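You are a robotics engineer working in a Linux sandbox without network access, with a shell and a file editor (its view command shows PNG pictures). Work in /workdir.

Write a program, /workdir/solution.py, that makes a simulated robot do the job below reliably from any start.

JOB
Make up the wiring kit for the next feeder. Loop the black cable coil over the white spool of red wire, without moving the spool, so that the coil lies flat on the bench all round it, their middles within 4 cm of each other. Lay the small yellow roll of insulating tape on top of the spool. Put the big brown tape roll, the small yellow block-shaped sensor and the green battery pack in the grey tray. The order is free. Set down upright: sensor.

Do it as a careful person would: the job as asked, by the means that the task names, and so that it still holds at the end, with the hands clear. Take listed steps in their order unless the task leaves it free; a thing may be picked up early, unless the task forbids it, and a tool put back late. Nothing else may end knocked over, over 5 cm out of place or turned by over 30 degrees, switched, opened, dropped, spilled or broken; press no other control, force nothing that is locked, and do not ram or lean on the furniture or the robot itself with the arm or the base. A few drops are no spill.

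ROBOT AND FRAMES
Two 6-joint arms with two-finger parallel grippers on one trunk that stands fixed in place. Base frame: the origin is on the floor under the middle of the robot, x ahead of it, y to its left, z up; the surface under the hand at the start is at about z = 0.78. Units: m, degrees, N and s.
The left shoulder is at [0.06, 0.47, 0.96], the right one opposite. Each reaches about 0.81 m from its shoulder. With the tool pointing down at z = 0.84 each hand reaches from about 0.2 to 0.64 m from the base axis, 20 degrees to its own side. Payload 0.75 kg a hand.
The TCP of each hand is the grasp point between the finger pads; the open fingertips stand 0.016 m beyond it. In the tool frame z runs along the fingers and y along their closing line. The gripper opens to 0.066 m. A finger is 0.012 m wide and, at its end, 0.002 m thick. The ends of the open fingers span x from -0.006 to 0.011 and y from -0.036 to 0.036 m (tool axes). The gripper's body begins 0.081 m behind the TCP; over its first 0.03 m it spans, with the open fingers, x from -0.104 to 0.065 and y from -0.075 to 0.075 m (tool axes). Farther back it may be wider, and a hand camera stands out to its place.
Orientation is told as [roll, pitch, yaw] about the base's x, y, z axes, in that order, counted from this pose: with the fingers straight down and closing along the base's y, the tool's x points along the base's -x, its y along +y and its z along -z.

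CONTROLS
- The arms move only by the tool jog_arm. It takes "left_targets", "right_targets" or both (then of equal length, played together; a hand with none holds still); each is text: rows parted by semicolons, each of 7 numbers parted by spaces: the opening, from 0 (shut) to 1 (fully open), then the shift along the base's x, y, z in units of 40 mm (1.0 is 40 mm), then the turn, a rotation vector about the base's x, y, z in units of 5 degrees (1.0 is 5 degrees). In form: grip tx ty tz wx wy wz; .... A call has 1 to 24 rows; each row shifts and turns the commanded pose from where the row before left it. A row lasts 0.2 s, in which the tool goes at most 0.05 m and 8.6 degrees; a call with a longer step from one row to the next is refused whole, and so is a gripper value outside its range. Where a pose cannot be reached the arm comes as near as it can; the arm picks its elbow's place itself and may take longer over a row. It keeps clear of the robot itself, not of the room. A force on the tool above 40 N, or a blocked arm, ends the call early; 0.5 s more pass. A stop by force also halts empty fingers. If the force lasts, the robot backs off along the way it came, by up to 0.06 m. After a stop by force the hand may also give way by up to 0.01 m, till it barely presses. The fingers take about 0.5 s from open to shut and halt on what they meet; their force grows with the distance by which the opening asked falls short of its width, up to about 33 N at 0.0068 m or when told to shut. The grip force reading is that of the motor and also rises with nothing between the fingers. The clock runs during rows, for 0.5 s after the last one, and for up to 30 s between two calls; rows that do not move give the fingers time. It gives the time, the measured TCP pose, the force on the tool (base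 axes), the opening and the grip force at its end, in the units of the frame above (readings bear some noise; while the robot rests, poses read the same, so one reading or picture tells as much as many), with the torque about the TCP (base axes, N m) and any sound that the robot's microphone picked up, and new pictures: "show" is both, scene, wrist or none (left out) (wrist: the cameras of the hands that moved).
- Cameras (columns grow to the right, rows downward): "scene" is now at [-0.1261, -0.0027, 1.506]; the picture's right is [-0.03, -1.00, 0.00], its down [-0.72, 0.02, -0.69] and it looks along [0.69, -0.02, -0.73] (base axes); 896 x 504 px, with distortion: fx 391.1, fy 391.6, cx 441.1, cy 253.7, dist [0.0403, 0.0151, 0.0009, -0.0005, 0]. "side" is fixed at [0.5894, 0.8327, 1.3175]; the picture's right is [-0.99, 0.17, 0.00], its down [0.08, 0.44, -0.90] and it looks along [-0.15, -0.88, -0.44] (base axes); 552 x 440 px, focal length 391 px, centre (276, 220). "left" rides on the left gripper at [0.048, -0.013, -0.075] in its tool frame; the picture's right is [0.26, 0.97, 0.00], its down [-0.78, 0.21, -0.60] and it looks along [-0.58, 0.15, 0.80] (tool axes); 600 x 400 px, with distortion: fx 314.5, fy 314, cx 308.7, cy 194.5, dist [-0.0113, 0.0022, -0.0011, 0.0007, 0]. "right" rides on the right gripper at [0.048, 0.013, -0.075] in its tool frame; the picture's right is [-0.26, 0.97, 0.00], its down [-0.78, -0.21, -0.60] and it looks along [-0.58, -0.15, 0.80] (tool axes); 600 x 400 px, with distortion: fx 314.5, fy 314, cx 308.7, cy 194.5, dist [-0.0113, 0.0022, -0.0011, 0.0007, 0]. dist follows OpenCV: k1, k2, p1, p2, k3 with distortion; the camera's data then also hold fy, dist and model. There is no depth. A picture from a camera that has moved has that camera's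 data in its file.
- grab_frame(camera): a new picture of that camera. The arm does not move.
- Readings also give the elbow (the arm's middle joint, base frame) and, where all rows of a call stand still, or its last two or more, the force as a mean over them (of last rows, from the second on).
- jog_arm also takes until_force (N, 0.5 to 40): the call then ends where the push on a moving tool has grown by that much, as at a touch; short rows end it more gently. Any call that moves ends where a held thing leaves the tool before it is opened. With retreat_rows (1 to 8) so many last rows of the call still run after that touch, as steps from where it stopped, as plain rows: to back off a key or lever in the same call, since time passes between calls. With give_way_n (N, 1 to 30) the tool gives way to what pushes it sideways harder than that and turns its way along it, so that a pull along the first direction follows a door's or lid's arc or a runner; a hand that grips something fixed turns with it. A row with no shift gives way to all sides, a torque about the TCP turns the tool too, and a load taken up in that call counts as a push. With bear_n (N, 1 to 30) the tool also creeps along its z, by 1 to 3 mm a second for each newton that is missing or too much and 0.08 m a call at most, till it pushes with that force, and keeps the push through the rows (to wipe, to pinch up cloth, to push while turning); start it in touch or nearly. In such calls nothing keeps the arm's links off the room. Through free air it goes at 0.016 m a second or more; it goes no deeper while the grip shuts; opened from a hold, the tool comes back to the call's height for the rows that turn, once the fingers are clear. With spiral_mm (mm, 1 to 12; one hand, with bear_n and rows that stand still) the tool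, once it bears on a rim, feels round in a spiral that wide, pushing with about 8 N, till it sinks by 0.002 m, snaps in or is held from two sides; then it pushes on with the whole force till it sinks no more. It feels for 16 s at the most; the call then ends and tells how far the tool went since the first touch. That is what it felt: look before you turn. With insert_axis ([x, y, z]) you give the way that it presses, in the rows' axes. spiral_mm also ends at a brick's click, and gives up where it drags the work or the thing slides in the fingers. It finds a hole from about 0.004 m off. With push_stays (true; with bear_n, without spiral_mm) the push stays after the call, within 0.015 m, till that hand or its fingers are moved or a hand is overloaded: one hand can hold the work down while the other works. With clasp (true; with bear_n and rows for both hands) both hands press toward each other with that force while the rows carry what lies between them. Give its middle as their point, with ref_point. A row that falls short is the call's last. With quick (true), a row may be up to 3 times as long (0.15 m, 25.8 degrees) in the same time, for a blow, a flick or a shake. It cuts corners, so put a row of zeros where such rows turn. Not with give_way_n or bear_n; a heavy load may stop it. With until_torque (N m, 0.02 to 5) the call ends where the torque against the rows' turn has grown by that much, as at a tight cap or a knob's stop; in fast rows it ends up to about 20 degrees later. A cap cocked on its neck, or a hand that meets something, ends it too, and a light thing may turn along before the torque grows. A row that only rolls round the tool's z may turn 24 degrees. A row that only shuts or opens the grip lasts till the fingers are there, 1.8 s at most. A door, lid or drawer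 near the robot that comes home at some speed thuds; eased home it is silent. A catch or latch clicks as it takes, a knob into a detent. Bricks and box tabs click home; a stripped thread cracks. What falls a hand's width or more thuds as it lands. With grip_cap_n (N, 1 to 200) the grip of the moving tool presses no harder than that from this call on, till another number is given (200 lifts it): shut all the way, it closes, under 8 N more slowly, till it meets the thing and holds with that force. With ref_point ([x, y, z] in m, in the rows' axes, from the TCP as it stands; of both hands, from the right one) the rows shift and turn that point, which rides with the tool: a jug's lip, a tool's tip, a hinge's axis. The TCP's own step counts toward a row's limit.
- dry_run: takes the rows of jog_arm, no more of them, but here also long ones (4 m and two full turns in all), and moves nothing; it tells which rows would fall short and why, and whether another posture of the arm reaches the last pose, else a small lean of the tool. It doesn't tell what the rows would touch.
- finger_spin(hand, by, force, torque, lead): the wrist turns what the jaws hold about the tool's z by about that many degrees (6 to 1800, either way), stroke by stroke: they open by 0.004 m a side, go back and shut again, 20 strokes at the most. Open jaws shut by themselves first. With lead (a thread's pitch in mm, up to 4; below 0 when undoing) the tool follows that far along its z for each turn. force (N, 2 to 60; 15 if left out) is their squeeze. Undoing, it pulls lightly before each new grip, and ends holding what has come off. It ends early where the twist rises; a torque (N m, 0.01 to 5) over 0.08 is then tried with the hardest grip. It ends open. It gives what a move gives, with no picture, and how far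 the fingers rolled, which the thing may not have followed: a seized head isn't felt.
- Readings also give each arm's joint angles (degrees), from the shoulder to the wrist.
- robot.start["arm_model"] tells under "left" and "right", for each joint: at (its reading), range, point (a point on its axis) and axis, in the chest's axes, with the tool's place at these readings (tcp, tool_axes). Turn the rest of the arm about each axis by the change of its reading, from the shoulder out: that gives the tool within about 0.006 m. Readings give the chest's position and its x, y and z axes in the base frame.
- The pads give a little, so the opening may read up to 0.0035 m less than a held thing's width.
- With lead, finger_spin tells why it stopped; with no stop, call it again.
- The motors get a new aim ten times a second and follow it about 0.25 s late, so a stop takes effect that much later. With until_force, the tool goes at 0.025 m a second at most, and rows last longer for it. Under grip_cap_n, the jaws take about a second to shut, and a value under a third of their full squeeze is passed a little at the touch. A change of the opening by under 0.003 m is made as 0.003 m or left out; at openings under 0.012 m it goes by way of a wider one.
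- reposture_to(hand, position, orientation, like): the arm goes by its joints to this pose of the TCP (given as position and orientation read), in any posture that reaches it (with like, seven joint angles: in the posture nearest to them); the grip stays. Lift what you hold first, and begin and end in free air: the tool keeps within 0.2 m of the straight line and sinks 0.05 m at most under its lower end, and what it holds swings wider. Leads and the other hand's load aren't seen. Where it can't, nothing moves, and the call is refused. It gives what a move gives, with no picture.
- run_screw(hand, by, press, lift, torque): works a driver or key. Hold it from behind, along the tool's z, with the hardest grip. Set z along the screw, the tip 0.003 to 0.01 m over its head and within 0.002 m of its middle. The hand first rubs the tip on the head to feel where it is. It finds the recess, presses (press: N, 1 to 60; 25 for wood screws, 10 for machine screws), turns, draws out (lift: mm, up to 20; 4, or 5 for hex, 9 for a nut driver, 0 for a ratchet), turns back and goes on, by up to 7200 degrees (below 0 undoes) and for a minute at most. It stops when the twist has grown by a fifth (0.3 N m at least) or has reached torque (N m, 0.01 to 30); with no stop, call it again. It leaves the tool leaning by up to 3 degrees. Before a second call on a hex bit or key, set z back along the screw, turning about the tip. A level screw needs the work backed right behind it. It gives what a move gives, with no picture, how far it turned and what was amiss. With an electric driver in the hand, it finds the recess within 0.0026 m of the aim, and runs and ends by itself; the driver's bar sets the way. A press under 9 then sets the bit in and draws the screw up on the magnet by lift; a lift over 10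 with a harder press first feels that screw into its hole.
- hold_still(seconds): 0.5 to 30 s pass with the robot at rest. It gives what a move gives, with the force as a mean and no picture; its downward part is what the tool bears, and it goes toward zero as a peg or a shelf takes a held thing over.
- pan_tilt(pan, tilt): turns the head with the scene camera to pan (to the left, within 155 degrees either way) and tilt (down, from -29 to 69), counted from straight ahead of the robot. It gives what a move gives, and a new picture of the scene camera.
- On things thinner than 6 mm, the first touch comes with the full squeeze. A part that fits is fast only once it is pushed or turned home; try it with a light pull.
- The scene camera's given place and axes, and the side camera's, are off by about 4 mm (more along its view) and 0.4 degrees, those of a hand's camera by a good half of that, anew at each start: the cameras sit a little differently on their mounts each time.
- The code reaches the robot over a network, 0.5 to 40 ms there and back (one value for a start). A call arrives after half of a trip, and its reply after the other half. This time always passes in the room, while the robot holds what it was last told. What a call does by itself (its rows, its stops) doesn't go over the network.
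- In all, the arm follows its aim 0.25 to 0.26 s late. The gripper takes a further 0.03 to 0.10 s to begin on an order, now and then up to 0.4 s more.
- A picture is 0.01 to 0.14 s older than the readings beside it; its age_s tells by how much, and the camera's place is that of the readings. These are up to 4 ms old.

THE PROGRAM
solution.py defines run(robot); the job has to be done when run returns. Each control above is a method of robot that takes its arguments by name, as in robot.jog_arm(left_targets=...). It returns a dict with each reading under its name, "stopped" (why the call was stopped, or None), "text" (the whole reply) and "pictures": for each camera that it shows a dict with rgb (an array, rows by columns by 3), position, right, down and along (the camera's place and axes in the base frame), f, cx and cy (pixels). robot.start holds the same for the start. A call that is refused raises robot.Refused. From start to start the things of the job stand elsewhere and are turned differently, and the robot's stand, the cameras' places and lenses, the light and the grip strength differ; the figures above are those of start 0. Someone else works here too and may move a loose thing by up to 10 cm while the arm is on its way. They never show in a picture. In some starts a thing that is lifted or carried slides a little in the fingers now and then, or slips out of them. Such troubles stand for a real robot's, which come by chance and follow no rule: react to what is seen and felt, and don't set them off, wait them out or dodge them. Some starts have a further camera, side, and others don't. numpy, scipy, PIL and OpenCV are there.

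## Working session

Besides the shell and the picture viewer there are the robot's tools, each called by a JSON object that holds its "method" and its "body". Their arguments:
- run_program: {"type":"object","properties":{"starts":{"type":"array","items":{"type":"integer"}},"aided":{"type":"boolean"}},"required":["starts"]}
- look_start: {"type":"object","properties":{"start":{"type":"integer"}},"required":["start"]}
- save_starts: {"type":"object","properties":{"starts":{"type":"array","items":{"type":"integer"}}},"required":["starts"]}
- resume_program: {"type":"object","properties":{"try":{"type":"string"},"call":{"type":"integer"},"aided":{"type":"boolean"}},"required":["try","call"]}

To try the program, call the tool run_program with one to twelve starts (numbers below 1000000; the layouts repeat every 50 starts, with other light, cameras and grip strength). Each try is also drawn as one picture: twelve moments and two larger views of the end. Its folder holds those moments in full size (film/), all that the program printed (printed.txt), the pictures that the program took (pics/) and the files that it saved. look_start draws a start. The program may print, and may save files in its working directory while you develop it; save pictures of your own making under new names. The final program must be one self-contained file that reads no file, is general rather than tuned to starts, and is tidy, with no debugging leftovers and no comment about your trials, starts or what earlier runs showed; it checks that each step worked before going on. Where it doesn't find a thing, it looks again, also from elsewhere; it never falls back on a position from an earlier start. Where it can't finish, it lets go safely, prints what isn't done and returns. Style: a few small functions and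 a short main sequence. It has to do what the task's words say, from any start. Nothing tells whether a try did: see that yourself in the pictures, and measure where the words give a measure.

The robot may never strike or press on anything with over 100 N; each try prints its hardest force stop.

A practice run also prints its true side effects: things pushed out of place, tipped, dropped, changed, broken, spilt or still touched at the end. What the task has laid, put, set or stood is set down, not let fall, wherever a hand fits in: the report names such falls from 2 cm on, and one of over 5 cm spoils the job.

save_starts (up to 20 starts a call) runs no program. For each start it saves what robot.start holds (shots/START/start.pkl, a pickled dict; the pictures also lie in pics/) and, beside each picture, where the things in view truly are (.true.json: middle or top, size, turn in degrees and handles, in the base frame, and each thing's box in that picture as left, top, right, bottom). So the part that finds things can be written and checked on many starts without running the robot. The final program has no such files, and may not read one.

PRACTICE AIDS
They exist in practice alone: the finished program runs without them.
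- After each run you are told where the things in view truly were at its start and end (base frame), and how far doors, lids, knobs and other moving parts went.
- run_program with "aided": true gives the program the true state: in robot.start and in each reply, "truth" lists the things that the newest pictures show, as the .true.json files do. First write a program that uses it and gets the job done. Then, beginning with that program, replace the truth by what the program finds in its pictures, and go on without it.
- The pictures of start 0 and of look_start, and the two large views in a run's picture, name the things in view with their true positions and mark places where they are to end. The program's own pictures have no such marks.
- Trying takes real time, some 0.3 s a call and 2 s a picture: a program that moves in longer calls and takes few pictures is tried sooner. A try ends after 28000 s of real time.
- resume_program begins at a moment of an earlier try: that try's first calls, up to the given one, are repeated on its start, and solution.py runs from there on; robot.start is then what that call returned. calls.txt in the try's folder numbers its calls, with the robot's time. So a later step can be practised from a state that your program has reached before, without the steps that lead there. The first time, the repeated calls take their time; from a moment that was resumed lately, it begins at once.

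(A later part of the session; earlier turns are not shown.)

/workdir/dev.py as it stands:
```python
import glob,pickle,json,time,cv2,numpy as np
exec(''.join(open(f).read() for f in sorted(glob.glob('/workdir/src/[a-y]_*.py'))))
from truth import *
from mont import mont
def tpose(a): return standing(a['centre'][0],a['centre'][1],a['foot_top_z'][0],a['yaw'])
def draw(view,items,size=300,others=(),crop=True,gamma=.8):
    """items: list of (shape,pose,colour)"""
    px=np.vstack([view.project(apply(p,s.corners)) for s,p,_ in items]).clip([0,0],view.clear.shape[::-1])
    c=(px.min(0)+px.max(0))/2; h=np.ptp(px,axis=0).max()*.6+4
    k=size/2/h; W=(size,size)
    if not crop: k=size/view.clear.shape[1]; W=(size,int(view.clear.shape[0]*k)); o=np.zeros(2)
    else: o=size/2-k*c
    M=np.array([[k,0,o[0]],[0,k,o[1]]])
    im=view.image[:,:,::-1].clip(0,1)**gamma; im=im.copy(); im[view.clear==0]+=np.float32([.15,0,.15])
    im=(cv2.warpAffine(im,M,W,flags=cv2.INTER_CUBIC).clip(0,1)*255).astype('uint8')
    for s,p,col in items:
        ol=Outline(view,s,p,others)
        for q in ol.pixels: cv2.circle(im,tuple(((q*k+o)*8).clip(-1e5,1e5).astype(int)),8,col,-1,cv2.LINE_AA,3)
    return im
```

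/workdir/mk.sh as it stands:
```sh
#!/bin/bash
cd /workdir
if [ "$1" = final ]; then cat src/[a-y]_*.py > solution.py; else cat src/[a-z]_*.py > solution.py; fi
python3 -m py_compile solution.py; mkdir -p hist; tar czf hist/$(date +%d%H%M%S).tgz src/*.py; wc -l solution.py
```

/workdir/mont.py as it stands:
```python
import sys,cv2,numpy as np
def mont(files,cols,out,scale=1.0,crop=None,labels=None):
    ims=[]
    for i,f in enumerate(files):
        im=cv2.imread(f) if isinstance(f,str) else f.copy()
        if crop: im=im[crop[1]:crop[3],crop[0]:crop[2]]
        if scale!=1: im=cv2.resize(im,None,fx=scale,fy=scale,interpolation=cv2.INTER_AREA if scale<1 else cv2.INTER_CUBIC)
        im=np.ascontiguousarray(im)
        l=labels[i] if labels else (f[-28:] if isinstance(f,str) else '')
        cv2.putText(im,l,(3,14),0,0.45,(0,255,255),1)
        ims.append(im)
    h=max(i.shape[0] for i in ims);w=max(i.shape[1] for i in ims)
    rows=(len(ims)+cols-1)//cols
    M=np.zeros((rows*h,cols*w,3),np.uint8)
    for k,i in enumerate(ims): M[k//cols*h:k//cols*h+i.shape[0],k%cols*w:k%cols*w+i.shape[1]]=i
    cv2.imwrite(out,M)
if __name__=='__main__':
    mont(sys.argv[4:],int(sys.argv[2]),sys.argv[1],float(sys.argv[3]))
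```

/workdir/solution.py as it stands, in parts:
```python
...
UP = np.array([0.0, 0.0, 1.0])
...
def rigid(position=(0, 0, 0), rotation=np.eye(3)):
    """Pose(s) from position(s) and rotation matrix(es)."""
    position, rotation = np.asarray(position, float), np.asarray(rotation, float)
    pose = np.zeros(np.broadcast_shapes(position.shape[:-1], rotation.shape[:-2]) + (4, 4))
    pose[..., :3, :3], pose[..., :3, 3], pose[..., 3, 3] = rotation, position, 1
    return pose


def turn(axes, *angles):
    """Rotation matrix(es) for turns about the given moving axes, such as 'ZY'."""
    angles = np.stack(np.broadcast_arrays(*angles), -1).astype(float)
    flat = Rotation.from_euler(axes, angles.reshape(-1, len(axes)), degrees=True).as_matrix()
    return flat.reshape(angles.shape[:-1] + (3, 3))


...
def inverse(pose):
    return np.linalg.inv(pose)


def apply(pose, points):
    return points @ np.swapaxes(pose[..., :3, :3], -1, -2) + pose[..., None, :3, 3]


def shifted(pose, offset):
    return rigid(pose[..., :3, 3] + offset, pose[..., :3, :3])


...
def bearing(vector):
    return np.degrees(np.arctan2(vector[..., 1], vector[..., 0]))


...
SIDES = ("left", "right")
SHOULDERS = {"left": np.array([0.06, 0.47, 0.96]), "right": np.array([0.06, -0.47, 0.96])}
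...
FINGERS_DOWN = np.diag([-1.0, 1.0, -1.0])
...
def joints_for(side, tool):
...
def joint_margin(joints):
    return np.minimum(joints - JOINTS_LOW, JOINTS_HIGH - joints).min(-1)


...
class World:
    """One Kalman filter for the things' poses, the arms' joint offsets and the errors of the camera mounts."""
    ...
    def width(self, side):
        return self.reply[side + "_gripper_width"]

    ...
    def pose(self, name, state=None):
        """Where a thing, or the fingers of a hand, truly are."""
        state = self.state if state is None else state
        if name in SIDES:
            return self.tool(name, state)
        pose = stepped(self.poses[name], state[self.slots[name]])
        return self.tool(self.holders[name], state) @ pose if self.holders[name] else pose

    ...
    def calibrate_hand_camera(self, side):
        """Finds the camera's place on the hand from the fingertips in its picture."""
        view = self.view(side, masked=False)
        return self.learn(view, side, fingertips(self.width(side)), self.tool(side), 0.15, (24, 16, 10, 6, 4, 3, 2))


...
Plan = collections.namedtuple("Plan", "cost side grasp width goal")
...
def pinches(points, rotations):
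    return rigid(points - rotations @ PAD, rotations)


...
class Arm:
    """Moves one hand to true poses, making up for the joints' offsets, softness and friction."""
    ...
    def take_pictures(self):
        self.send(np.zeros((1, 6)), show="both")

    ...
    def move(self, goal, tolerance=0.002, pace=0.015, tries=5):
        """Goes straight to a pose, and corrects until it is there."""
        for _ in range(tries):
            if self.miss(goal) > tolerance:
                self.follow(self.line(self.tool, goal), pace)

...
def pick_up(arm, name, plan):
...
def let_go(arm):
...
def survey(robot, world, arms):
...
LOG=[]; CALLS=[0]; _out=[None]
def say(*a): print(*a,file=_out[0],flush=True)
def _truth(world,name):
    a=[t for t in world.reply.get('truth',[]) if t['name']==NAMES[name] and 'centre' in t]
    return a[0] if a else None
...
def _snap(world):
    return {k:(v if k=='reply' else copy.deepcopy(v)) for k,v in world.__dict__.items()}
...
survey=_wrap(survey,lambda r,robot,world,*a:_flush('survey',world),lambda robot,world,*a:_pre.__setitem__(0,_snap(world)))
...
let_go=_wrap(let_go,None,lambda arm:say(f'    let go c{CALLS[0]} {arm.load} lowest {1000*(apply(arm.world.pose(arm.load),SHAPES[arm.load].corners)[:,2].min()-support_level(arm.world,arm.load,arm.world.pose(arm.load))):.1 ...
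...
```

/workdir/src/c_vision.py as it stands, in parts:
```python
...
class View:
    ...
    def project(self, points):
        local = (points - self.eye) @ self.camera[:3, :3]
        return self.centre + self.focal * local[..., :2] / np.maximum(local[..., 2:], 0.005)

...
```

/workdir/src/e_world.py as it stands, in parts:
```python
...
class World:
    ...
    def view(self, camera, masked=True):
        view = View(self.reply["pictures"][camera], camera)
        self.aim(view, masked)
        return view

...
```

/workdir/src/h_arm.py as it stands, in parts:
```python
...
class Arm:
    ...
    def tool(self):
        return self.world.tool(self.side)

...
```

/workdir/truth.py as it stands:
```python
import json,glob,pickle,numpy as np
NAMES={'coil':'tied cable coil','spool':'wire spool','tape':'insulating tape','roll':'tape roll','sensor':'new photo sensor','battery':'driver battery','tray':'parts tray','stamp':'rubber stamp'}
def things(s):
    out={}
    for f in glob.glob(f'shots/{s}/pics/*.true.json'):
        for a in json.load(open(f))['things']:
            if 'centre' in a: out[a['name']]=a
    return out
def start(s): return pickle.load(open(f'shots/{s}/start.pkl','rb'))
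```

View /workdir/runs/006_start1/film.png

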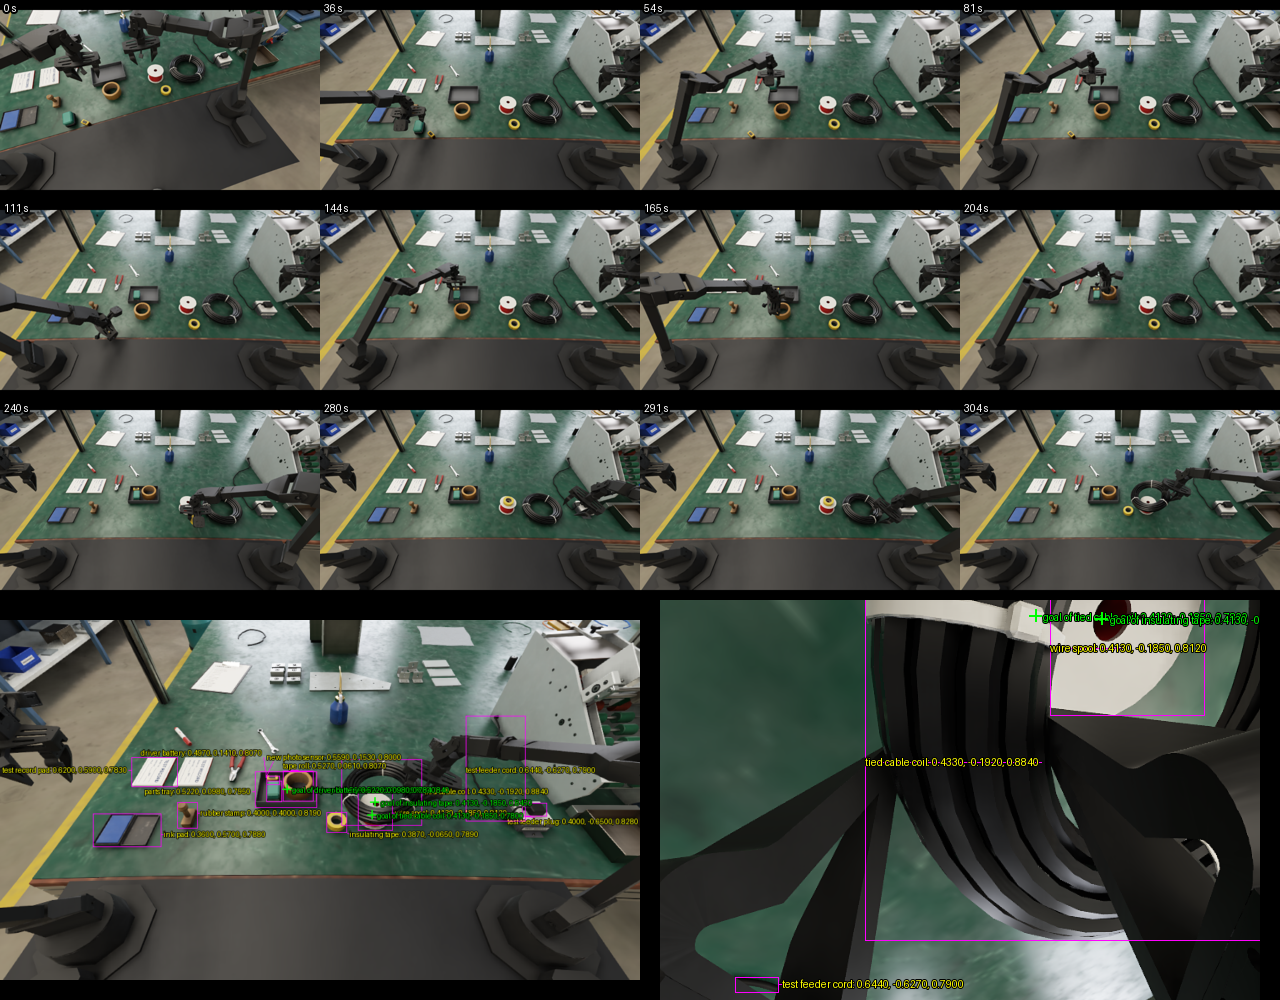

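```bash
cd /workdir; cat > x1.py <<'E'
def _run(robot):
    world = World(robot.start); arms = {side: Arm(robot, world, side) for side in SIDES}
    for side in SIDES: world.calibrate_hand_camera(side)
    survey(robot, world, arms); arm=arms['right']; home=world.pose('coil')
    def report(tag):
        arm.take_pictures(); a=_truth(world,'coil'); t=arm.tool; c=np.array(a['centre'])
        LOG.append((_snap(world),_snap(world)))
        say(f'   L{len(LOG)-1}',tag,'tilt',a['tilt'],'centre in tool',(apply(inverse(t),c[None])[0]*1000).round(1),'z',c[2],a['foot_top_z'],'tcp z',t[2,3].round(4),'w',world.width('right'),world.reply['right_grasp_force'],'F',world.reply['right_contact_force'],world.reply['right_torque'])
    for lean,h in ((15,.027),(0,.027),(0,.018),(-15,.027),(8,.022)):
        a=bearing(SHOULDERS['right']-world.pose('coil')[:3,3])+20
        R=turn('ZYX',a+90,0,-lean)@FINGERS_DOWN
        g=pinches(turn('Z',a)@[.091,0,h],R); g=inverse(world.pose('coil'))@shifted(g,world.pose('coil')[:3,3])
        say('lean',lean,h,'z axis',R[:,2].round(2))
        pick_up(arm,'coil',Plan(0,'right',g,.05,None)); report('shut'); t0=arm.tool
        for dz in (.03,.09): arm.move(shifted(t0,UP*dz),.005); report(f'up{dz}')
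        t1=arm.tool
        for k in (15,30):
            arm.move(rigid(t1[:3,3],t1[:3,:3]@turn('X',k*np.sign((inverse(t0)@world.pose('coil'))[1,3]))),.005); report(f'rot{k}')
        arm.move(t1,.005); report('back')
        arm.move(t0,.003,.008); report('down')
        let_go(arm)
E
./mk.sh; cat x1.py >> solution.py
```

```text
1272 solution.py
```

{"method": "run_program", "body": {"starts": [6], "aided": true}}

```text
start 6: the program ran to its end; ended at 245 s after 165 calls; force stops 0; side effects: none; picture: runs/007_start6/film.png
truly, at the start (base frame, m): tied cable coil middle [0.45, -0.32, 0.805], turned -180.0 degrees; assembly bench near end top [0.65, -0.15, 0.78], turned -180.0 degrees; insulating tape middle [0.32, -0.03, 0.789], turned 77.0 degrees; wire spool middle [0.448, -0.098, 0.812], turned -180.0 degrees; tape roll middle [0.386, 0.176, 0.804], turned -134.0 degrees; parts tray top [0.621, 0.164, 0.784], turned 37.0 degrees; new photo sensor middle [0.274, 0.315, 0.797], turned -172.0 degrees; driver battery middle [0.547, 0.448, 0.804], turned 31.0 degrees; parts tray middle [0.621, 0.164, 0.795], turned 37.0 degrees; rubber stamp middle [0.45, 0.5, 0.819], turned -180.0 degrees; pliers middle [0.699, 0.408, 0.788], turned 180.0 degrees
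truly, at the end (base frame, m): tied cable coil middle [0.443, -0.315, 0.805], turned -177.0 degrees; assembly bench near end top [0.65, -0.15, 0.78], turned -180.0 degrees; insulating tape middle [0.32, -0.03, 0.789], turned 77.0 degrees; wire spool middle [0.448, -0.098, 0.812], turned -180.0 degrees; tape roll middle [0.386, 0.176, 0.804], turned -134.0 degrees; parts tray top [0.621, 0.164, 0.784], turned 37.0 degrees; new photo sensor middle [0.274, 0.315, 0.797], turned -172.0 degrees; driver battery middle [0.547, 0.448, 0.804], turned 31.0 degrees; test feeder plug middle [0.45, -0.55, 0.828], turned -180.0 degrees; rubber stamp middle [0.45, 0.5, 0.819], turned -180.0 degrees; ink pad middle [0.41, 0.67, 0.788], turned -180.0 degrees; test feeder cord middle [0.694, -0.527, 0.79]; test feeder outfeed shaft middle [0.504, -0.777, 0.896], turned to 0.0 degrees (shut 0.0, open 360.0); test feeder outfeed shaft middle [0.539, -0.777, 0.913], turned to 0.0 degrees (shut 0.0, open 360.0)
truly, parts that move: test feeder outfeed shaft turns from 0 (shut) to 360 (open) degrees: 0 at the start, 0 to 0 on the way, 0 at the end; test feeder outfeed shaft turns from 0 (shut) to 360 (open) degrees: 0 at the start, 0 to 0 on the way, 0 at the end; test feeder outfeed shaft turns from 0 (shut) to 360 (open) degrees: 0 at the start, 0 to 0 on the way, 0 at the end; test feeder gate knob turns from 0 (shut) to 180 (open) degrees: 90 at the start, 90 to 90 on the way, 90 at the end; test feeder outfeed shaft turns from 0 (shut) to 360 (open) degrees: 0 at the start, 0 to 0 on the way, 0 at the end; test feeder outfeed shaft turns from 0 (shut) to 360 (open) degrees: 0 at the start, 0 to 0 on the way, 0 at the end
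```

```bash
cd /workdir; grep -v '^  L' runs/007_start6/out.txt | cut -c1-230
```

```text
lean 15 0.027 z axis [-0.19 -0.17 -0.97]
    shut c14 width 0.049 22.2
   L4 shut tilt 0 centre in tool [ -0.9  90.2 -20.1] z 0.805 [0.78, 0.83] tcp z 0.8086 w 0.049 22.1 F [6.1, 1.3, 8.8] [-0.06, 0.38, -0.24]
   L5 up0.03 tilt 14 centre in tool [  0.9  91.6 -14.4] z 0.829 [0.765, 0.893] tcp z 0.8385 w 0.0486 21.3 F [0.9, 0.1, -13.3] [-0.55, 0.58, 0.02]
   L6 up0.09 tilt 14 centre in tool [  1.9  91.  -14.8] z 0.889 [0.824, 0.954] tcp z 0.8975 w 0.0486 21.6 F [0.2, 1.1, -16.0] [-0.32, -0.02, 0.05]
   L7 rot15 tilt 23 centre in tool [  4.5  91.3 -14.2] z 0.871 [0.802, 0.939] tcp z 0.9027 w 0.0486 21.1 F [-14.6, -6.6, -4.1] [-0.15, 0.23, -0.01]
   L8 rot30 tilt 29 centre in tool [  8.   90.4 -18.5] z 0.851 [0.751, 0.952] tcp z 0.9 w 0.0483 20.1 F [-14.5, -6.7, 0.0] [0.33, -0.46, 0.12]
   L9 back tilt 5 centre in tool [  4.4  90.2 -19.4] z 0.893 [0.853, 0.932] tcp z 0.8967 w 0.0483 20.1 F [16.8, 6.0, -7.9] [-0.53, 0.56, 0.02]
   L10 down tilt 0 centre in tool [  4.4  90.2 -19.2] z 0.805 [0.78, 0.83] tcp z 0.8093 w 0.0483 20.1 F [-16.5, -6.4, 3.7] [0.26, -0.56, 0.13]
    let go c30 coil lowest -0.2 tilt 0.3 F [-16.5, -6.4, 3.7] 0.0483
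lean 0 0.027 z axis [ 0.  0. -1.]
    shut c48 width 0.0497 21.8
   L15 shut tilt 0 centre in tool [ 2.4 93.   3.2] z 0.805 [0.78, 0.831] tcp z 0.8085 w 0.0497 22.0 F [5.9, 2.4, -3.1] [-0.45, 0.57, 0.1]
   L16 up0.03 tilt 1 centre in tool [ 3.1 93.2  3. ] z 0.83 [0.802, 0.857] tcp z 0.8346 w 0.0497 21.8 F [-0.4, 0.6, -15.5] [-0.23, 0.16, -0.06]
   L17 up0.09 tilt 0 centre in tool [ 5.1 93.6  2.6] z 0.895 [0.869, 0.921] tcp z 0.8981 w 0.0497 22.6 F [1.7, -0.7, -16.4] [-0.19, 0.05, -0.04]
   L18 rot15 tilt 14 centre in tool [ 7.4 93.5  3.5] z 0.875 [0.81, 0.941] tcp z 0.9022 w 0.0497 21.8 F [-15.6, -7.1, -5.5] [-0.13, 0.07, 0.02]
   L19 rot30 tilt 29 centre in tool [ 9.3 92.9  3.3] z 0.852 [0.75, 0.953] tcp z 0.9006 w 0.0497 22.0 F [-13.5, -6.5, -1.5] [0.31, -0.41, -0.04]
   L20 back tilt 1 centre in tool [ 4.7 93.3  2.2] z 0.894 [0.866, 0.921] tcp z 0.8973 w 0.0493 21.9 F [10.7, 2.0, -10.4] [-0.31, 0.6, 0.01]
   L21 down tilt 0 centre in tool [ 2.3 93.4  3.1] z 0.805 [0.78, 0.83] tcp z 0.8084 w 0.0493 21.5 F [-17.7, -6.2, 8.5] [0.01, -0.2, 0.09]
    let go c63 coil lowest -0.5 tilt 0.2 F [-17.7, -6.2, 8.5] 0.0493
lean 0 0.018 z axis [ 0.  0. -1.]
    shut c77 width 0.0493 21.9
   L26 shut tilt 0 centre in tool [ 1.7 92.2 -4.4] z 0.805 [0.78, 0.83] tcp z 0.8003 w 0.0493 22.1 F [-8.7, -0.9, 3.2] [0.46, -0.92, 0.17]
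   L27 up0.03 tilt 2 centre in tool [-0.5 93.1 -1.6] z 0.832 [0.802, 0.862] tcp z 0.8302 w 0.0486 21.4 F [7.6, 1.9, -13.4] [-0.49, 0.67, 0.03]
   L28 up0.09 tilt 2 centre in tool [ 2.  93.1 -1.9] z 0.891 [0.861, 0.92] tcp z 0.8891 w 0.0486 20.8 F [-0.6, -0.5, -16.5] [-0.17, 0.06, -0.01]
   L29 rot15 tilt 16 centre in tool [ 3.8 92.6 -1.2] z 0.872 [0.802, 0.941] tcp z 0.8936 w 0.0486 20.3 F [-14.6, -6.2, -5.6] [-0.08, 0.06, 0.03]
   L30 rot30 tilt 29 centre in tool [ 4.9 92.5 -6.3] z 0.85 [0.751, 0.95] tcp z 0.8907 w 0.0486 20.5 F [3.1, -0.1, 6.3] [0.48, -0.33, -0.02]
   L31 back tilt 5 centre in tool [-0.4 93.1 -9.5] z 0.897 [0.861, 0.934] tcp z 0.8877 w 0.0486 20.4 F [3.2, 1.9, -13.1] [-0.5, 0.45, 0.02]
   L32 down tilt 3 centre in tool [-2.2 93.4 -8.3] z 0.81 [0.778, 0.842] tcp z 0.801 w 0.0486 20.3 F [-13.2, -3.8, 1.5] [-0.28, 0.16, -0.09]
    let go c94 coil lowest 0.0 tilt 0.6 F [-13.2, -3.8, 1.5] 0.0486
lean -15 0.027 z axis [ 0.19  0.17 -0.97]
    shut c110 width 0.0497 21.8
   L37 shut tilt 0 centre in tool [-0.4 89.5 28.4] z 0.805 [0.78, 0.83] tcp z 0.8086 w 0.0497 22.2 F [1.0, 0.0, 10.6] [0.03, 0.31, -0.01]
   L38 up0.03 tilt 7 centre in tool [ 5.  86.8 42.1] z 0.821 [0.777, 0.866] tcp z 0.8387 w 0.0479 18.6 F [3.1, 2.1, -13.6] [-0.42, 0.61, 0.15]
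   L39 up0.09 tilt 7 centre in tool [ 5. 87. 42.] z 0.878 [0.833, 0.924] tcp z 0.8962 w 0.0479 18.8 F [3.2, 3.1, -15.9] [-0.43, 0.09, 0.02]
   L40 rot15 tilt 22 centre in tool [ 5.7 86.5 42.2] z 0.858 [0.774, 0.943] tcp z 0.8997 w 0.0479 17.9 F [-13.8, -4.5, -5.9] [-0.14, -0.01, -0.03]
   L41 rot30 tilt 28 centre in tool [ 6.3 90.9 25.4] z 0.85 [0.751, 0.949] tcp z 0.8978 w 0.049 21.5 F [1.7, -0.5, 4.8] [0.87, -0.85, -0.16]
   L42 back tilt 8 centre in tool [ 4.8 87.1 42.2] z 0.874 [0.825, 0.922] tcp z 0.8937 w 0.0479 17.7 F [4.1, -0.9, -13.4] [-0.5, 0.59, 0.14]
   L43 down tilt 0 centre in tool [ 5.2 89.1 31.3] z 0.805 [0.78, 0.83] tcp z 0.8108 w 0.0483 19.3 F [-10.2, -0.5, 10.1] [0.58, -0.64, -0.5]
    let go c128 coil lowest 1.7 tilt 0.9 F [-10.2, -0.5, 10.1] 0.0483
lean 8 0.022 z axis [-0.1  -0.09 -0.99]
    shut c144 width 0.0493 21.9
   L48 shut tilt 0 centre in tool [  3.3  93.3 -13.9] z 0.805 [0.78, 0.83] tcp z 0.8042 w 0.0493 22.3 F [1.4, -1.5, 7.4] [0.07, 0.25, -0.02]
   L49 up0.03 tilt 0 centre in tool [  3.1  93.1 -14.9] z 0.837 [0.811, 0.862] tcp z 0.8354 w 0.0493 22.0 F [1.7, 0.4, -14.8] [-0.3, 0.36, -0.09]
   L50 up0.09 tilt 0 centre in tool [  3.3  92.7 -14.7] z 0.896 [0.87, 0.922] tcp z 0.8944 w 0.0493 22.5 F [1.8, 0.3, -14.7] [-0.21, 0.19, 0.01]
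   L51 rot15 tilt 14 centre in tool [  3.   92.4 -14.5] z 0.876 [0.811, 0.94] tcp z 0.8975 w 0.0493 22.0 F [-15.0, -6.2, -4.7] [-0.27, -0.04, 0.07]
   L52 rot30 tilt 29 centre in tool [  3.9  92.7 -14.6] z 0.852 [0.75, 0.954] tcp z 0.8965 w 0.0493 22.1 F [-16.5, -7.8, -0.9] [0.41, -0.25, 0.04]
   L53 back tilt 0 centre in tool [  2.9  92.8 -14.3] z 0.895 [0.87, 0.921] tcp z 0.8941 w 0.0493 22.6 F [14.0, 5.5, -9.3] [-0.51, 0.38, 0.04]
   L54 down tilt 0 centre in tool [  3.2  93.8 -14.6] z 0.805 [0.78, 0.83] tcp z 0.8039 w 0.0493 22.2 F [-14.5, -7.0, 1.9] [0.14, -0.53, 0.07]
    let go c160 coil lowest -1.1 tilt 0.2 F [-14.5, -7.0, 1.9] 0.0493
cpu 24 calls 165 looks 56
```

```bash
cd /workdir; cat > x1.py <<'E'
def _run(robot):
    world = World(robot.start); arms = {side: Arm(robot, world, side) for side in SIDES}
    for side in SIDES: world.calibrate_hand_camera(side)
    survey(robot, world, arms); arm=arms['right']; home=world.pose('coil')
    def report(tag):
        arm.take_pictures(); a=_truth(world,'coil'); t=arm.tool; c=np.array(a['centre'])
        LOG.append((_snap(world),_snap(world)))
        return f" {tag} L{len(LOG)-1} tilt {a['tilt']} z {(c[2]-t[2,3])*1000:.0f} w {world.width('right')}"
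    for lean,tilt,da,h in ((0,0,27,.027),(0,0,34,.031),(0,20,40,.027),(0,35,47,.027),(8,0,20,.027),(8,0,28,.027),(8,0,5,.024),(8,20,36,.027),(5,30,55,.027),(15,0,12,.024)):
        a=bearing(SHOULDERS['right']-world.pose('coil')[:3,3])+da
        R=turn('ZYX',a+90,tilt,lean)@FINGERS_DOWN
        g=pinches(turn('Z',a)@[.091,0,h],R); g=inverse(world.pose('coil'))@shifted(g,world.pose('coil')[:3,3])
        q=joints_for('right',world.pose('coil')@g)
        if joint_margin(q)<0:
            R=turn('ZYX',a+270,-tilt,-lean)@FINGERS_DOWN
            g=pinches(turn('Z',a)@[.091,0,h],R); g=inverse(world.pose('coil'))@shifted(g,world.pose('coil')[:3,3]); q=joints_for('right',world.pose('coil')@g)
        if joint_margin(q)<0: say('R skip',q.round()); continue
        try:
            pick_up(arm,'coil',Plan(0,'right',g,.05,None)); t0=arm.tool; s=f"R lean {lean} tilt {tilt} a {(a-_truth(world,'coil')['yaw'])%360:.0f} h {h} z {R[:2,2].round(2)}"
            arm.move(shifted(t0,UP*.06),.01); s+=report('up')
            arm.move(shifted(t0,[0,.05,.12]),.01,.028); arm.move(shifted(t0,UP*.06),.01,.028); s+=report('back')
            say(s); arm.move(t0,.003,.008); let_go(arm)
        except Setback as e: say('R',e); survey(robot,world,arms)
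E
./mk.sh; cat x1.py >> solution.py
```

```text
1272 solution.py
```

{"method": "run_program", "body": {"starts": [1,8], "aided": true}}

```text
start 1: the program ran to its end; ended at 322 s after 189 calls; force stops 2, the hardest at 40 N; side effects: none; picture: runs/008_start1/film.png
truly, at the start (base frame, m): tied cable coil middle [0.4, -0.396, 0.805], turned 83.0 degrees; assembly bench near end top [0.6, -0.25, 0.78], turned -180.0 degrees; insulating tape middle [0.29, -0.211, 0.789], turned -74.0 degrees; wire spool middle [0.413, -0.185, 0.812], turned -180.0 degrees; tape roll middle [0.374, 0.096, 0.804], turned -17.0 degrees; parts tray top [0.522, 0.098, 0.784], turned 90.0 degrees; new photo sensor middle [0.219, 0.253, 0.797], turned -131.0 degrees; driver battery middle [0.265, 0.33, 0.804], turned -176.0 degrees; parts tray middle [0.522, 0.098, 0.795], turned 90.0 degrees; rubber stamp middle [0.4, 0.4, 0.819], turned -180.0 degrees; pliers middle [0.649, 0.308, 0.788], turned 180.0 degrees
truly, at the end (base frame, m): tied cable coil middle [0.373, -0.38, 0.805], turned 98.0 degrees; assembly bench near end top [0.6, -0.25, 0.78], turned -180.0 degrees; insulating tape middle [0.29, -0.211, 0.789], turned -74.0 degrees; wire spool middle [0.414, -0.179, 0.812], turned 179.0 degrees; tape roll middle [0.374, 0.096, 0.804], turned -17.0 degrees; parts tray top [0.522, 0.098, 0.784], turned 90.0 degrees; new photo sensor middle [0.219, 0.253, 0.797], turned -131.0 degrees; driver battery middle [0.265, 0.33, 0.804], turned -176.0 degrees; test feeder plug middle [0.4, -0.65, 0.828], turned -180.0 degrees; ink pad middle [0.36, 0.57, 0.788], turned -180.0 degrees; rubber stamp middle [0.4, 0.4, 0.819], turned -180.0 degrees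; test feeder outfeed shaft middle [0.454, -0.877, 0.896], turned to 0.0 degrees (shut 0.0, open 360.0); test feeder outfeed shaft middle [0.489, -0.877, 0.913], turned to 0.0 degrees (shut 0.0, open 360.0); test feeder outfeed shaft middle [0.526, -0.877, 0.931], turned to 0.0 degrees (shut 0.0, open 360.0); test feeder outfeed shaft middle [0.561, -0.877, 0.949], turned to 0.0 degrees (shut 0.0, open 360.0); test record pad middle [0.62, 0.59, 0.783], turned -180.0 degrees
truly, parts that move: test feeder outfeed shaft turns from 0 (shut) to 360 (open) degrees: 0 at the start, 0 to 0 on the way, 0 at the end; test feeder outfeed shaft turns from 0 (shut) to 360 (open) degrees: 0 at the start, 0 to 0 on the way, 0 at the end; test feeder outfeed shaft turns from 0 (shut) to 360 (open) degrees: 0 at the start, 0 to 0 on the way, 0 at the end; test feeder outfeed shaft turns from 0 (shut) to 360 (open) degrees: 0 at the start, 0 to 0 on the way, 0 at the end; test feeder outfeed shaft turns from 0 (shut) to 360 (open) degrees: 0 at the start, 0 to 0 on the way, 0 at the end; test feeder gate slides from 0 (shut) to 8 (open) mm: 3.7 at the start, 3.7 to 3.7 on the way, 3.7 at the end; test feeder gate knob turns from 0 (shut) to 180 (open) degrees: 90 at the start, 90 to 90 on the way, 90 at the end

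start 8: the program ran to its end; ended at 317 s after 179 calls; force stops 2, the hardest at 40 N; side effects: none; picture: runs/008_start8/film.png
truly, at the start (base frame, m): tied cable coil middle [0.345, -0.358, 0.805], turned -9.0 degrees; assembly bench near end top [0.6, -0.2, 0.78], turned -180.0 degrees; insulating tape middle [0.257, -0.05, 0.789], turned 11.0 degrees; wire spool middle [0.542, -0.161, 0.812], turned -180.0 degrees; tape roll middle [0.368, 0.144, 0.804], turned -86.0 degrees; parts tray top [0.579, 0.138, 0.784], turned -1.0 degrees; new photo sensor middle [0.238, 0.185, 0.797], turned -63.0 degrees; driver battery middle [0.354, 0.323, 0.804], turned 162.0 degrees; parts tray middle [0.579, 0.138, 0.795], turned -1.0 degrees; rubber stamp middle [0.4, 0.45, 0.819], turned -180.0 degrees; pliers middle [0.649, 0.358, 0.788], turned 180.0 degrees
truly, at the end (base frame, m): tied cable coil middle [0.314, -0.339, 0.805], turned 14.0 degrees; assembly bench near end top [0.6, -0.2, 0.78], turned -180.0 degrees; insulating tape middle [0.257, -0.05, 0.789], turned 11.0 degrees; wire spool middle [0.542, -0.161, 0.812], turned -180.0 degrees; tape roll middle [0.368, 0.144, 0.804], turned -86.0 degrees; parts tray top [0.579, 0.138, 0.784], turned -1.0 degrees; new photo sensor middle [0.238, 0.185, 0.797], turned -63.0 degrees; driver battery middle [0.354, 0.323, 0.804], turned 162.0 degrees; test feeder plug middle [0.4, -0.6, 0.828], turned -180.0 degrees; rubber stamp middle [0.4, 0.45, 0.819], turned -180.0 degrees; ink pad middle [0.36, 0.62, 0.788], turned -180.0 degrees; test feeder outfeed shaft middle [0.454, -0.827, 0.896], turned to 0.0 degrees (shut 0.0, open 360.0); test feeder outfeed shaft middle [0.489,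 -0.827, 0.913], turned to 0.0 degrees (shut 0.0, open 360.0); test feeder outfeed shaft middle [0.526, -0.827, 0.931], turned to 0.0 degrees (shut 0.0, open 360.0); test feeder outfeed shaft middle [0.561, -0.827, 0.949], turned to 0.0 degrees (shut 0.0, open 360.0); test feeder gate middle [0.574, -0.827, 1.171], slid to 0.0037 (shut 0.0, open 0.008)
truly, parts that move: test feeder outfeed shaft turns from 0 (shut) to 360 (open) degrees: 0 at the start, 0 to 0 on the way, 0 at the end; test feeder outfeed shaft turns from 0 (shut) to 360 (open) degrees: 0 at the start, 0 to 0 on the way, 0 at the end; test feeder gate knob turns from 0 (shut) to 180 (open) degrees: 90 at the start, 90 to 90 on the way, 90 at the end; test feeder gate slides from 0 (shut) to 8 (open) mm: 3.7 at the start, 3.7 to 3.7 on the way, 3.7 at the end; test feeder outfeed shaft turns from 0 (shut) to 360 (open) degrees: 0 at the start, 0 to 0 on the way, 0 at the end; test feeder outfeed shaft turns from 0 (shut) to 360 (open) degrees: 0 at the start, 0 to 0 on the way, 0 at the end; test feeder outfeed shaft turns from 0 (shut) to 360 (open) degrees: 0 at the start, 0 to 0 on the way, 0 at the end; test feeder outfeed shaft turns from 0 (shut) to 360 (open) degrees: 0 at the start, 0 to 0 on the way, 0 at the end
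```

```bash
cd /workdir; grep -E -h '^R|!!|Error|cpu' runs/008_start*/out.txt | cut -c1-200
```

```text
R lean 0 tilt 0 a 137 h 0.027 z [0. 0.] up L4 tilt 20 z -27 w 0.05 back L5 tilt 25 z -29 w 0.0493
    !! 39 stopped in row 3 (right hand): the held thing left the tool; the commanded pose is now the measured one []
R the right arm stopped: stopped in row 3 (right hand): the held thing left the tool; the commanded pose is now the measured one
R lean 0 tilt 20 a 149 h 0.027 z [-0.28  0.19] up L15 tilt 23 z -22 w 0.047 back L16 tilt 26 z -26 w 0.0452
R lean 0 tilt 35 a 152 h 0.027 z [-0.51  0.27] up L21 tilt 23 z -18 w 0.047 back L22 tilt 25 z -26 w 0.045
R lean 8 tilt 0 a 125 h 0.027 z [0.11 0.08] up L27 tilt 17 z -35 w 0.0465 back L28 tilt 16 z -34 w 0.0465
R lean 8 tilt 0 a 129 h 0.027 z [0.1 0.1] up L33 tilt 16 z -34 w 0.0473 back L34 tilt 18 z -40 w 0.0478
    !! 134 stopped in row 7 (right hand): the force on the tool passed its limit at 40 N (the readings are from after the stop); the commanded pose is now the measured one []
R the right arm stopped: stopped in row 7 (right hand): the force on the tool passed its limit at 40 N (the readings are from after the stop); the commanded pose is now the measured one
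R lean 8 tilt 20 a 133 h 0.027 z [-0.18  0.32] up L42 tilt 1 z -6 w 0.0512 back L43 tilt 1 z -4 w 0.0512
R lean 5 tilt 30 a 153 h 0.027 z [-0.45  0.24] up L48 tilt 19 z -24 w 0.0455 back L49 tilt 19 z -23 w 0.0455
    !! 186 stopped in row 8 (right hand): the force on the tool passed its limit at 40 N (the readings are from after the stop); the commanded pose is now the measured one []
R the right arm stopped: stopped in row 8 (right hand): the force on the tool passed its limit at 40 N (the readings are from after the stop); the commanded pose is now the measured one
cpu 41 calls 189 looks 54
R lean 0 tilt 0 a 239 h 0.027 z [0. 0.] up L4 tilt 18 z -26 w 0.0453 back L5 tilt 17 z -26 w 0.0453
    !! 37 stopped in row 5 (right hand): the held thing left the tool; the commanded pose is now the measured one []
R the right arm stopped: stopped in row 5 (right hand): the held thing left the tool; the commanded pose is now the measured one
R lean 0 tilt 20 a 253 h 0.027 z [-0.3   0.16] up L14 tilt 17 z -32 w 0.0498 back L15 tilt 16 z -41 w 0.0483
    !! 55 stopped in row 7 (right hand): the held thing left the tool; the commanded pose is now the measured one []
R the right arm stopped: stopped in row 7 (right hand): the held thing left the tool; the commanded pose is now the measured one
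R lean 0 tilt 35 a 251 h 0.027 z [-0.54  0.19] up L20 tilt 16 z -29 w 0.0498 back L21 tilt 17 z -38 w 0.048
    !! 75 stopped in row 7 (right hand): the held thing left the tool; the commanded pose is now the measured one []
R the right arm stopped: stopped in row 7 (right hand): the held thing left the tool; the commanded pose is now the measured one
R lean 8 tilt 0 a 217 h 0.027 z [0.1 0.1] up L26 tilt 16 z -35 w 0.0468 back L27 tilt 18 z -37 w 0.0468
R lean 8 tilt 0 a 219 h 0.027 z [0.08 0.11] up L32 tilt 16 z -32 w 0.0492 back L33 tilt 16 z -32 w 0.0492
R lean 8 tilt 0 a 196 h 0.024 z [0.12 0.07] up L38 tilt 21 z -22 w 0.0483 back L39 tilt 21 z -30 w 0.048
    !! 146 stopped in row 8 (right hand): the force on the tool passed its limit at 40 N (the readings are from after the stop); the commanded pose is now the measured one []
R the right arm stopped: stopped in row 8 (right hand): the force on the tool passed its limit at 40 N (the readings are from after the stop); the commanded pose is now the measured one
R lean 5 tilt 30 a 255 h 0.027 z [-0.48  0.17] up L47 tilt 15 z -32 w 0.0501 back L48 tilt 16 z -42 w 0.0483
    !! 166 stopped in row 7 (right hand): the held thing left the tool; the commanded pose is now the measured one []
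R the right arm stopped: stopped in row 7 (right hand): the held thing left the tool; the commanded pose is now the measured one
    !! 176 stopped in row 7 (right hand): the force on the tool passed its limit at 40 N (the readings are from after the stop); the commanded pose is now the measured one []
R the right arm stopped: stopped in row 7 (right hand): the force on the tool passed its limit at 40 N (the readings are from after the stop); the commanded pose is now the measured one
cpu 42 calls 179 looks 53
```

```bash
cd /workdir; grep -h shut runs/008_start*/out.txt | awk '{printf "%s/%s ",$4,$5}'; echo; cat >> dev.py <<'E'
def load(run):
    L=pickle.load(open(glob.glob(f'/workdir/runs/{run}*/log.pkl')[0],'rb')); return L
def world_at(L,i,k=1):
    import copy
    d=copy.deepcopy(L[i][k]); w=World.__new__(World); w.__dict__=d
    for p in d['reply'].get('pictures',{}).values():
        if p['rgb'].ndim<3: p['rgb']=cv2.imdecode(p['rgb'],1)
    return w
def pic(w,cam,g=.6): return ((w.reply['pictures'][cam]['rgb'][:,:,::-1]/255)**g*255).astype('uint8')
E
cat > t12.py <<'E'
from dev import *
ims=[];lab=[]
for run,idx in (('008_start1',(3,4,42)),('007_start6',(17,)),('008_start8',(4,26))):
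    L=load(run)
    for i in idx:
        w=world_at(L,i); c=w.view('scene').project(w.tool('right')[:3,3]).astype(int)
        ims+=[cv2.resize(pic(w,'right'),(450,300)),cv2.resize(pic(w,'scene')[c[1]-80:c[1]+50,c[0]-120:c[0]+75],(450,300),interpolation=cv2.INTER_CUBIC)]; lab+=[f'{run} {i}']*2
mont(ims,4,'v/a.png',labels=lab)
for t,d,_ in pickle.load(open('runs/003_start0/log.pkl','rb')):
    if t.startswith('g'): print(t,d['left_gripper_width'],d['left_grasp_force'])
E
python3 t12.py
```

```text
0.0537/20.9 0.0535/21.3 0.0488/20.9 0.048/20.7 0.0498/21.0 0.0512/21.4 0.0512/21.0 0.0485/20.6 0.0483/20.1 0.0516/19.9 0.0528/19.8 0.0525/20.2 0.0504/20.1 0.0513/20.3 0.0519/20.1 0.0525/19.3 
g1 0.0659 0.0
g0.75 0.05 0.0
g0.5 0.033 0.2
g0.25 0.0169 0.0
g0 0.0 25.7
```

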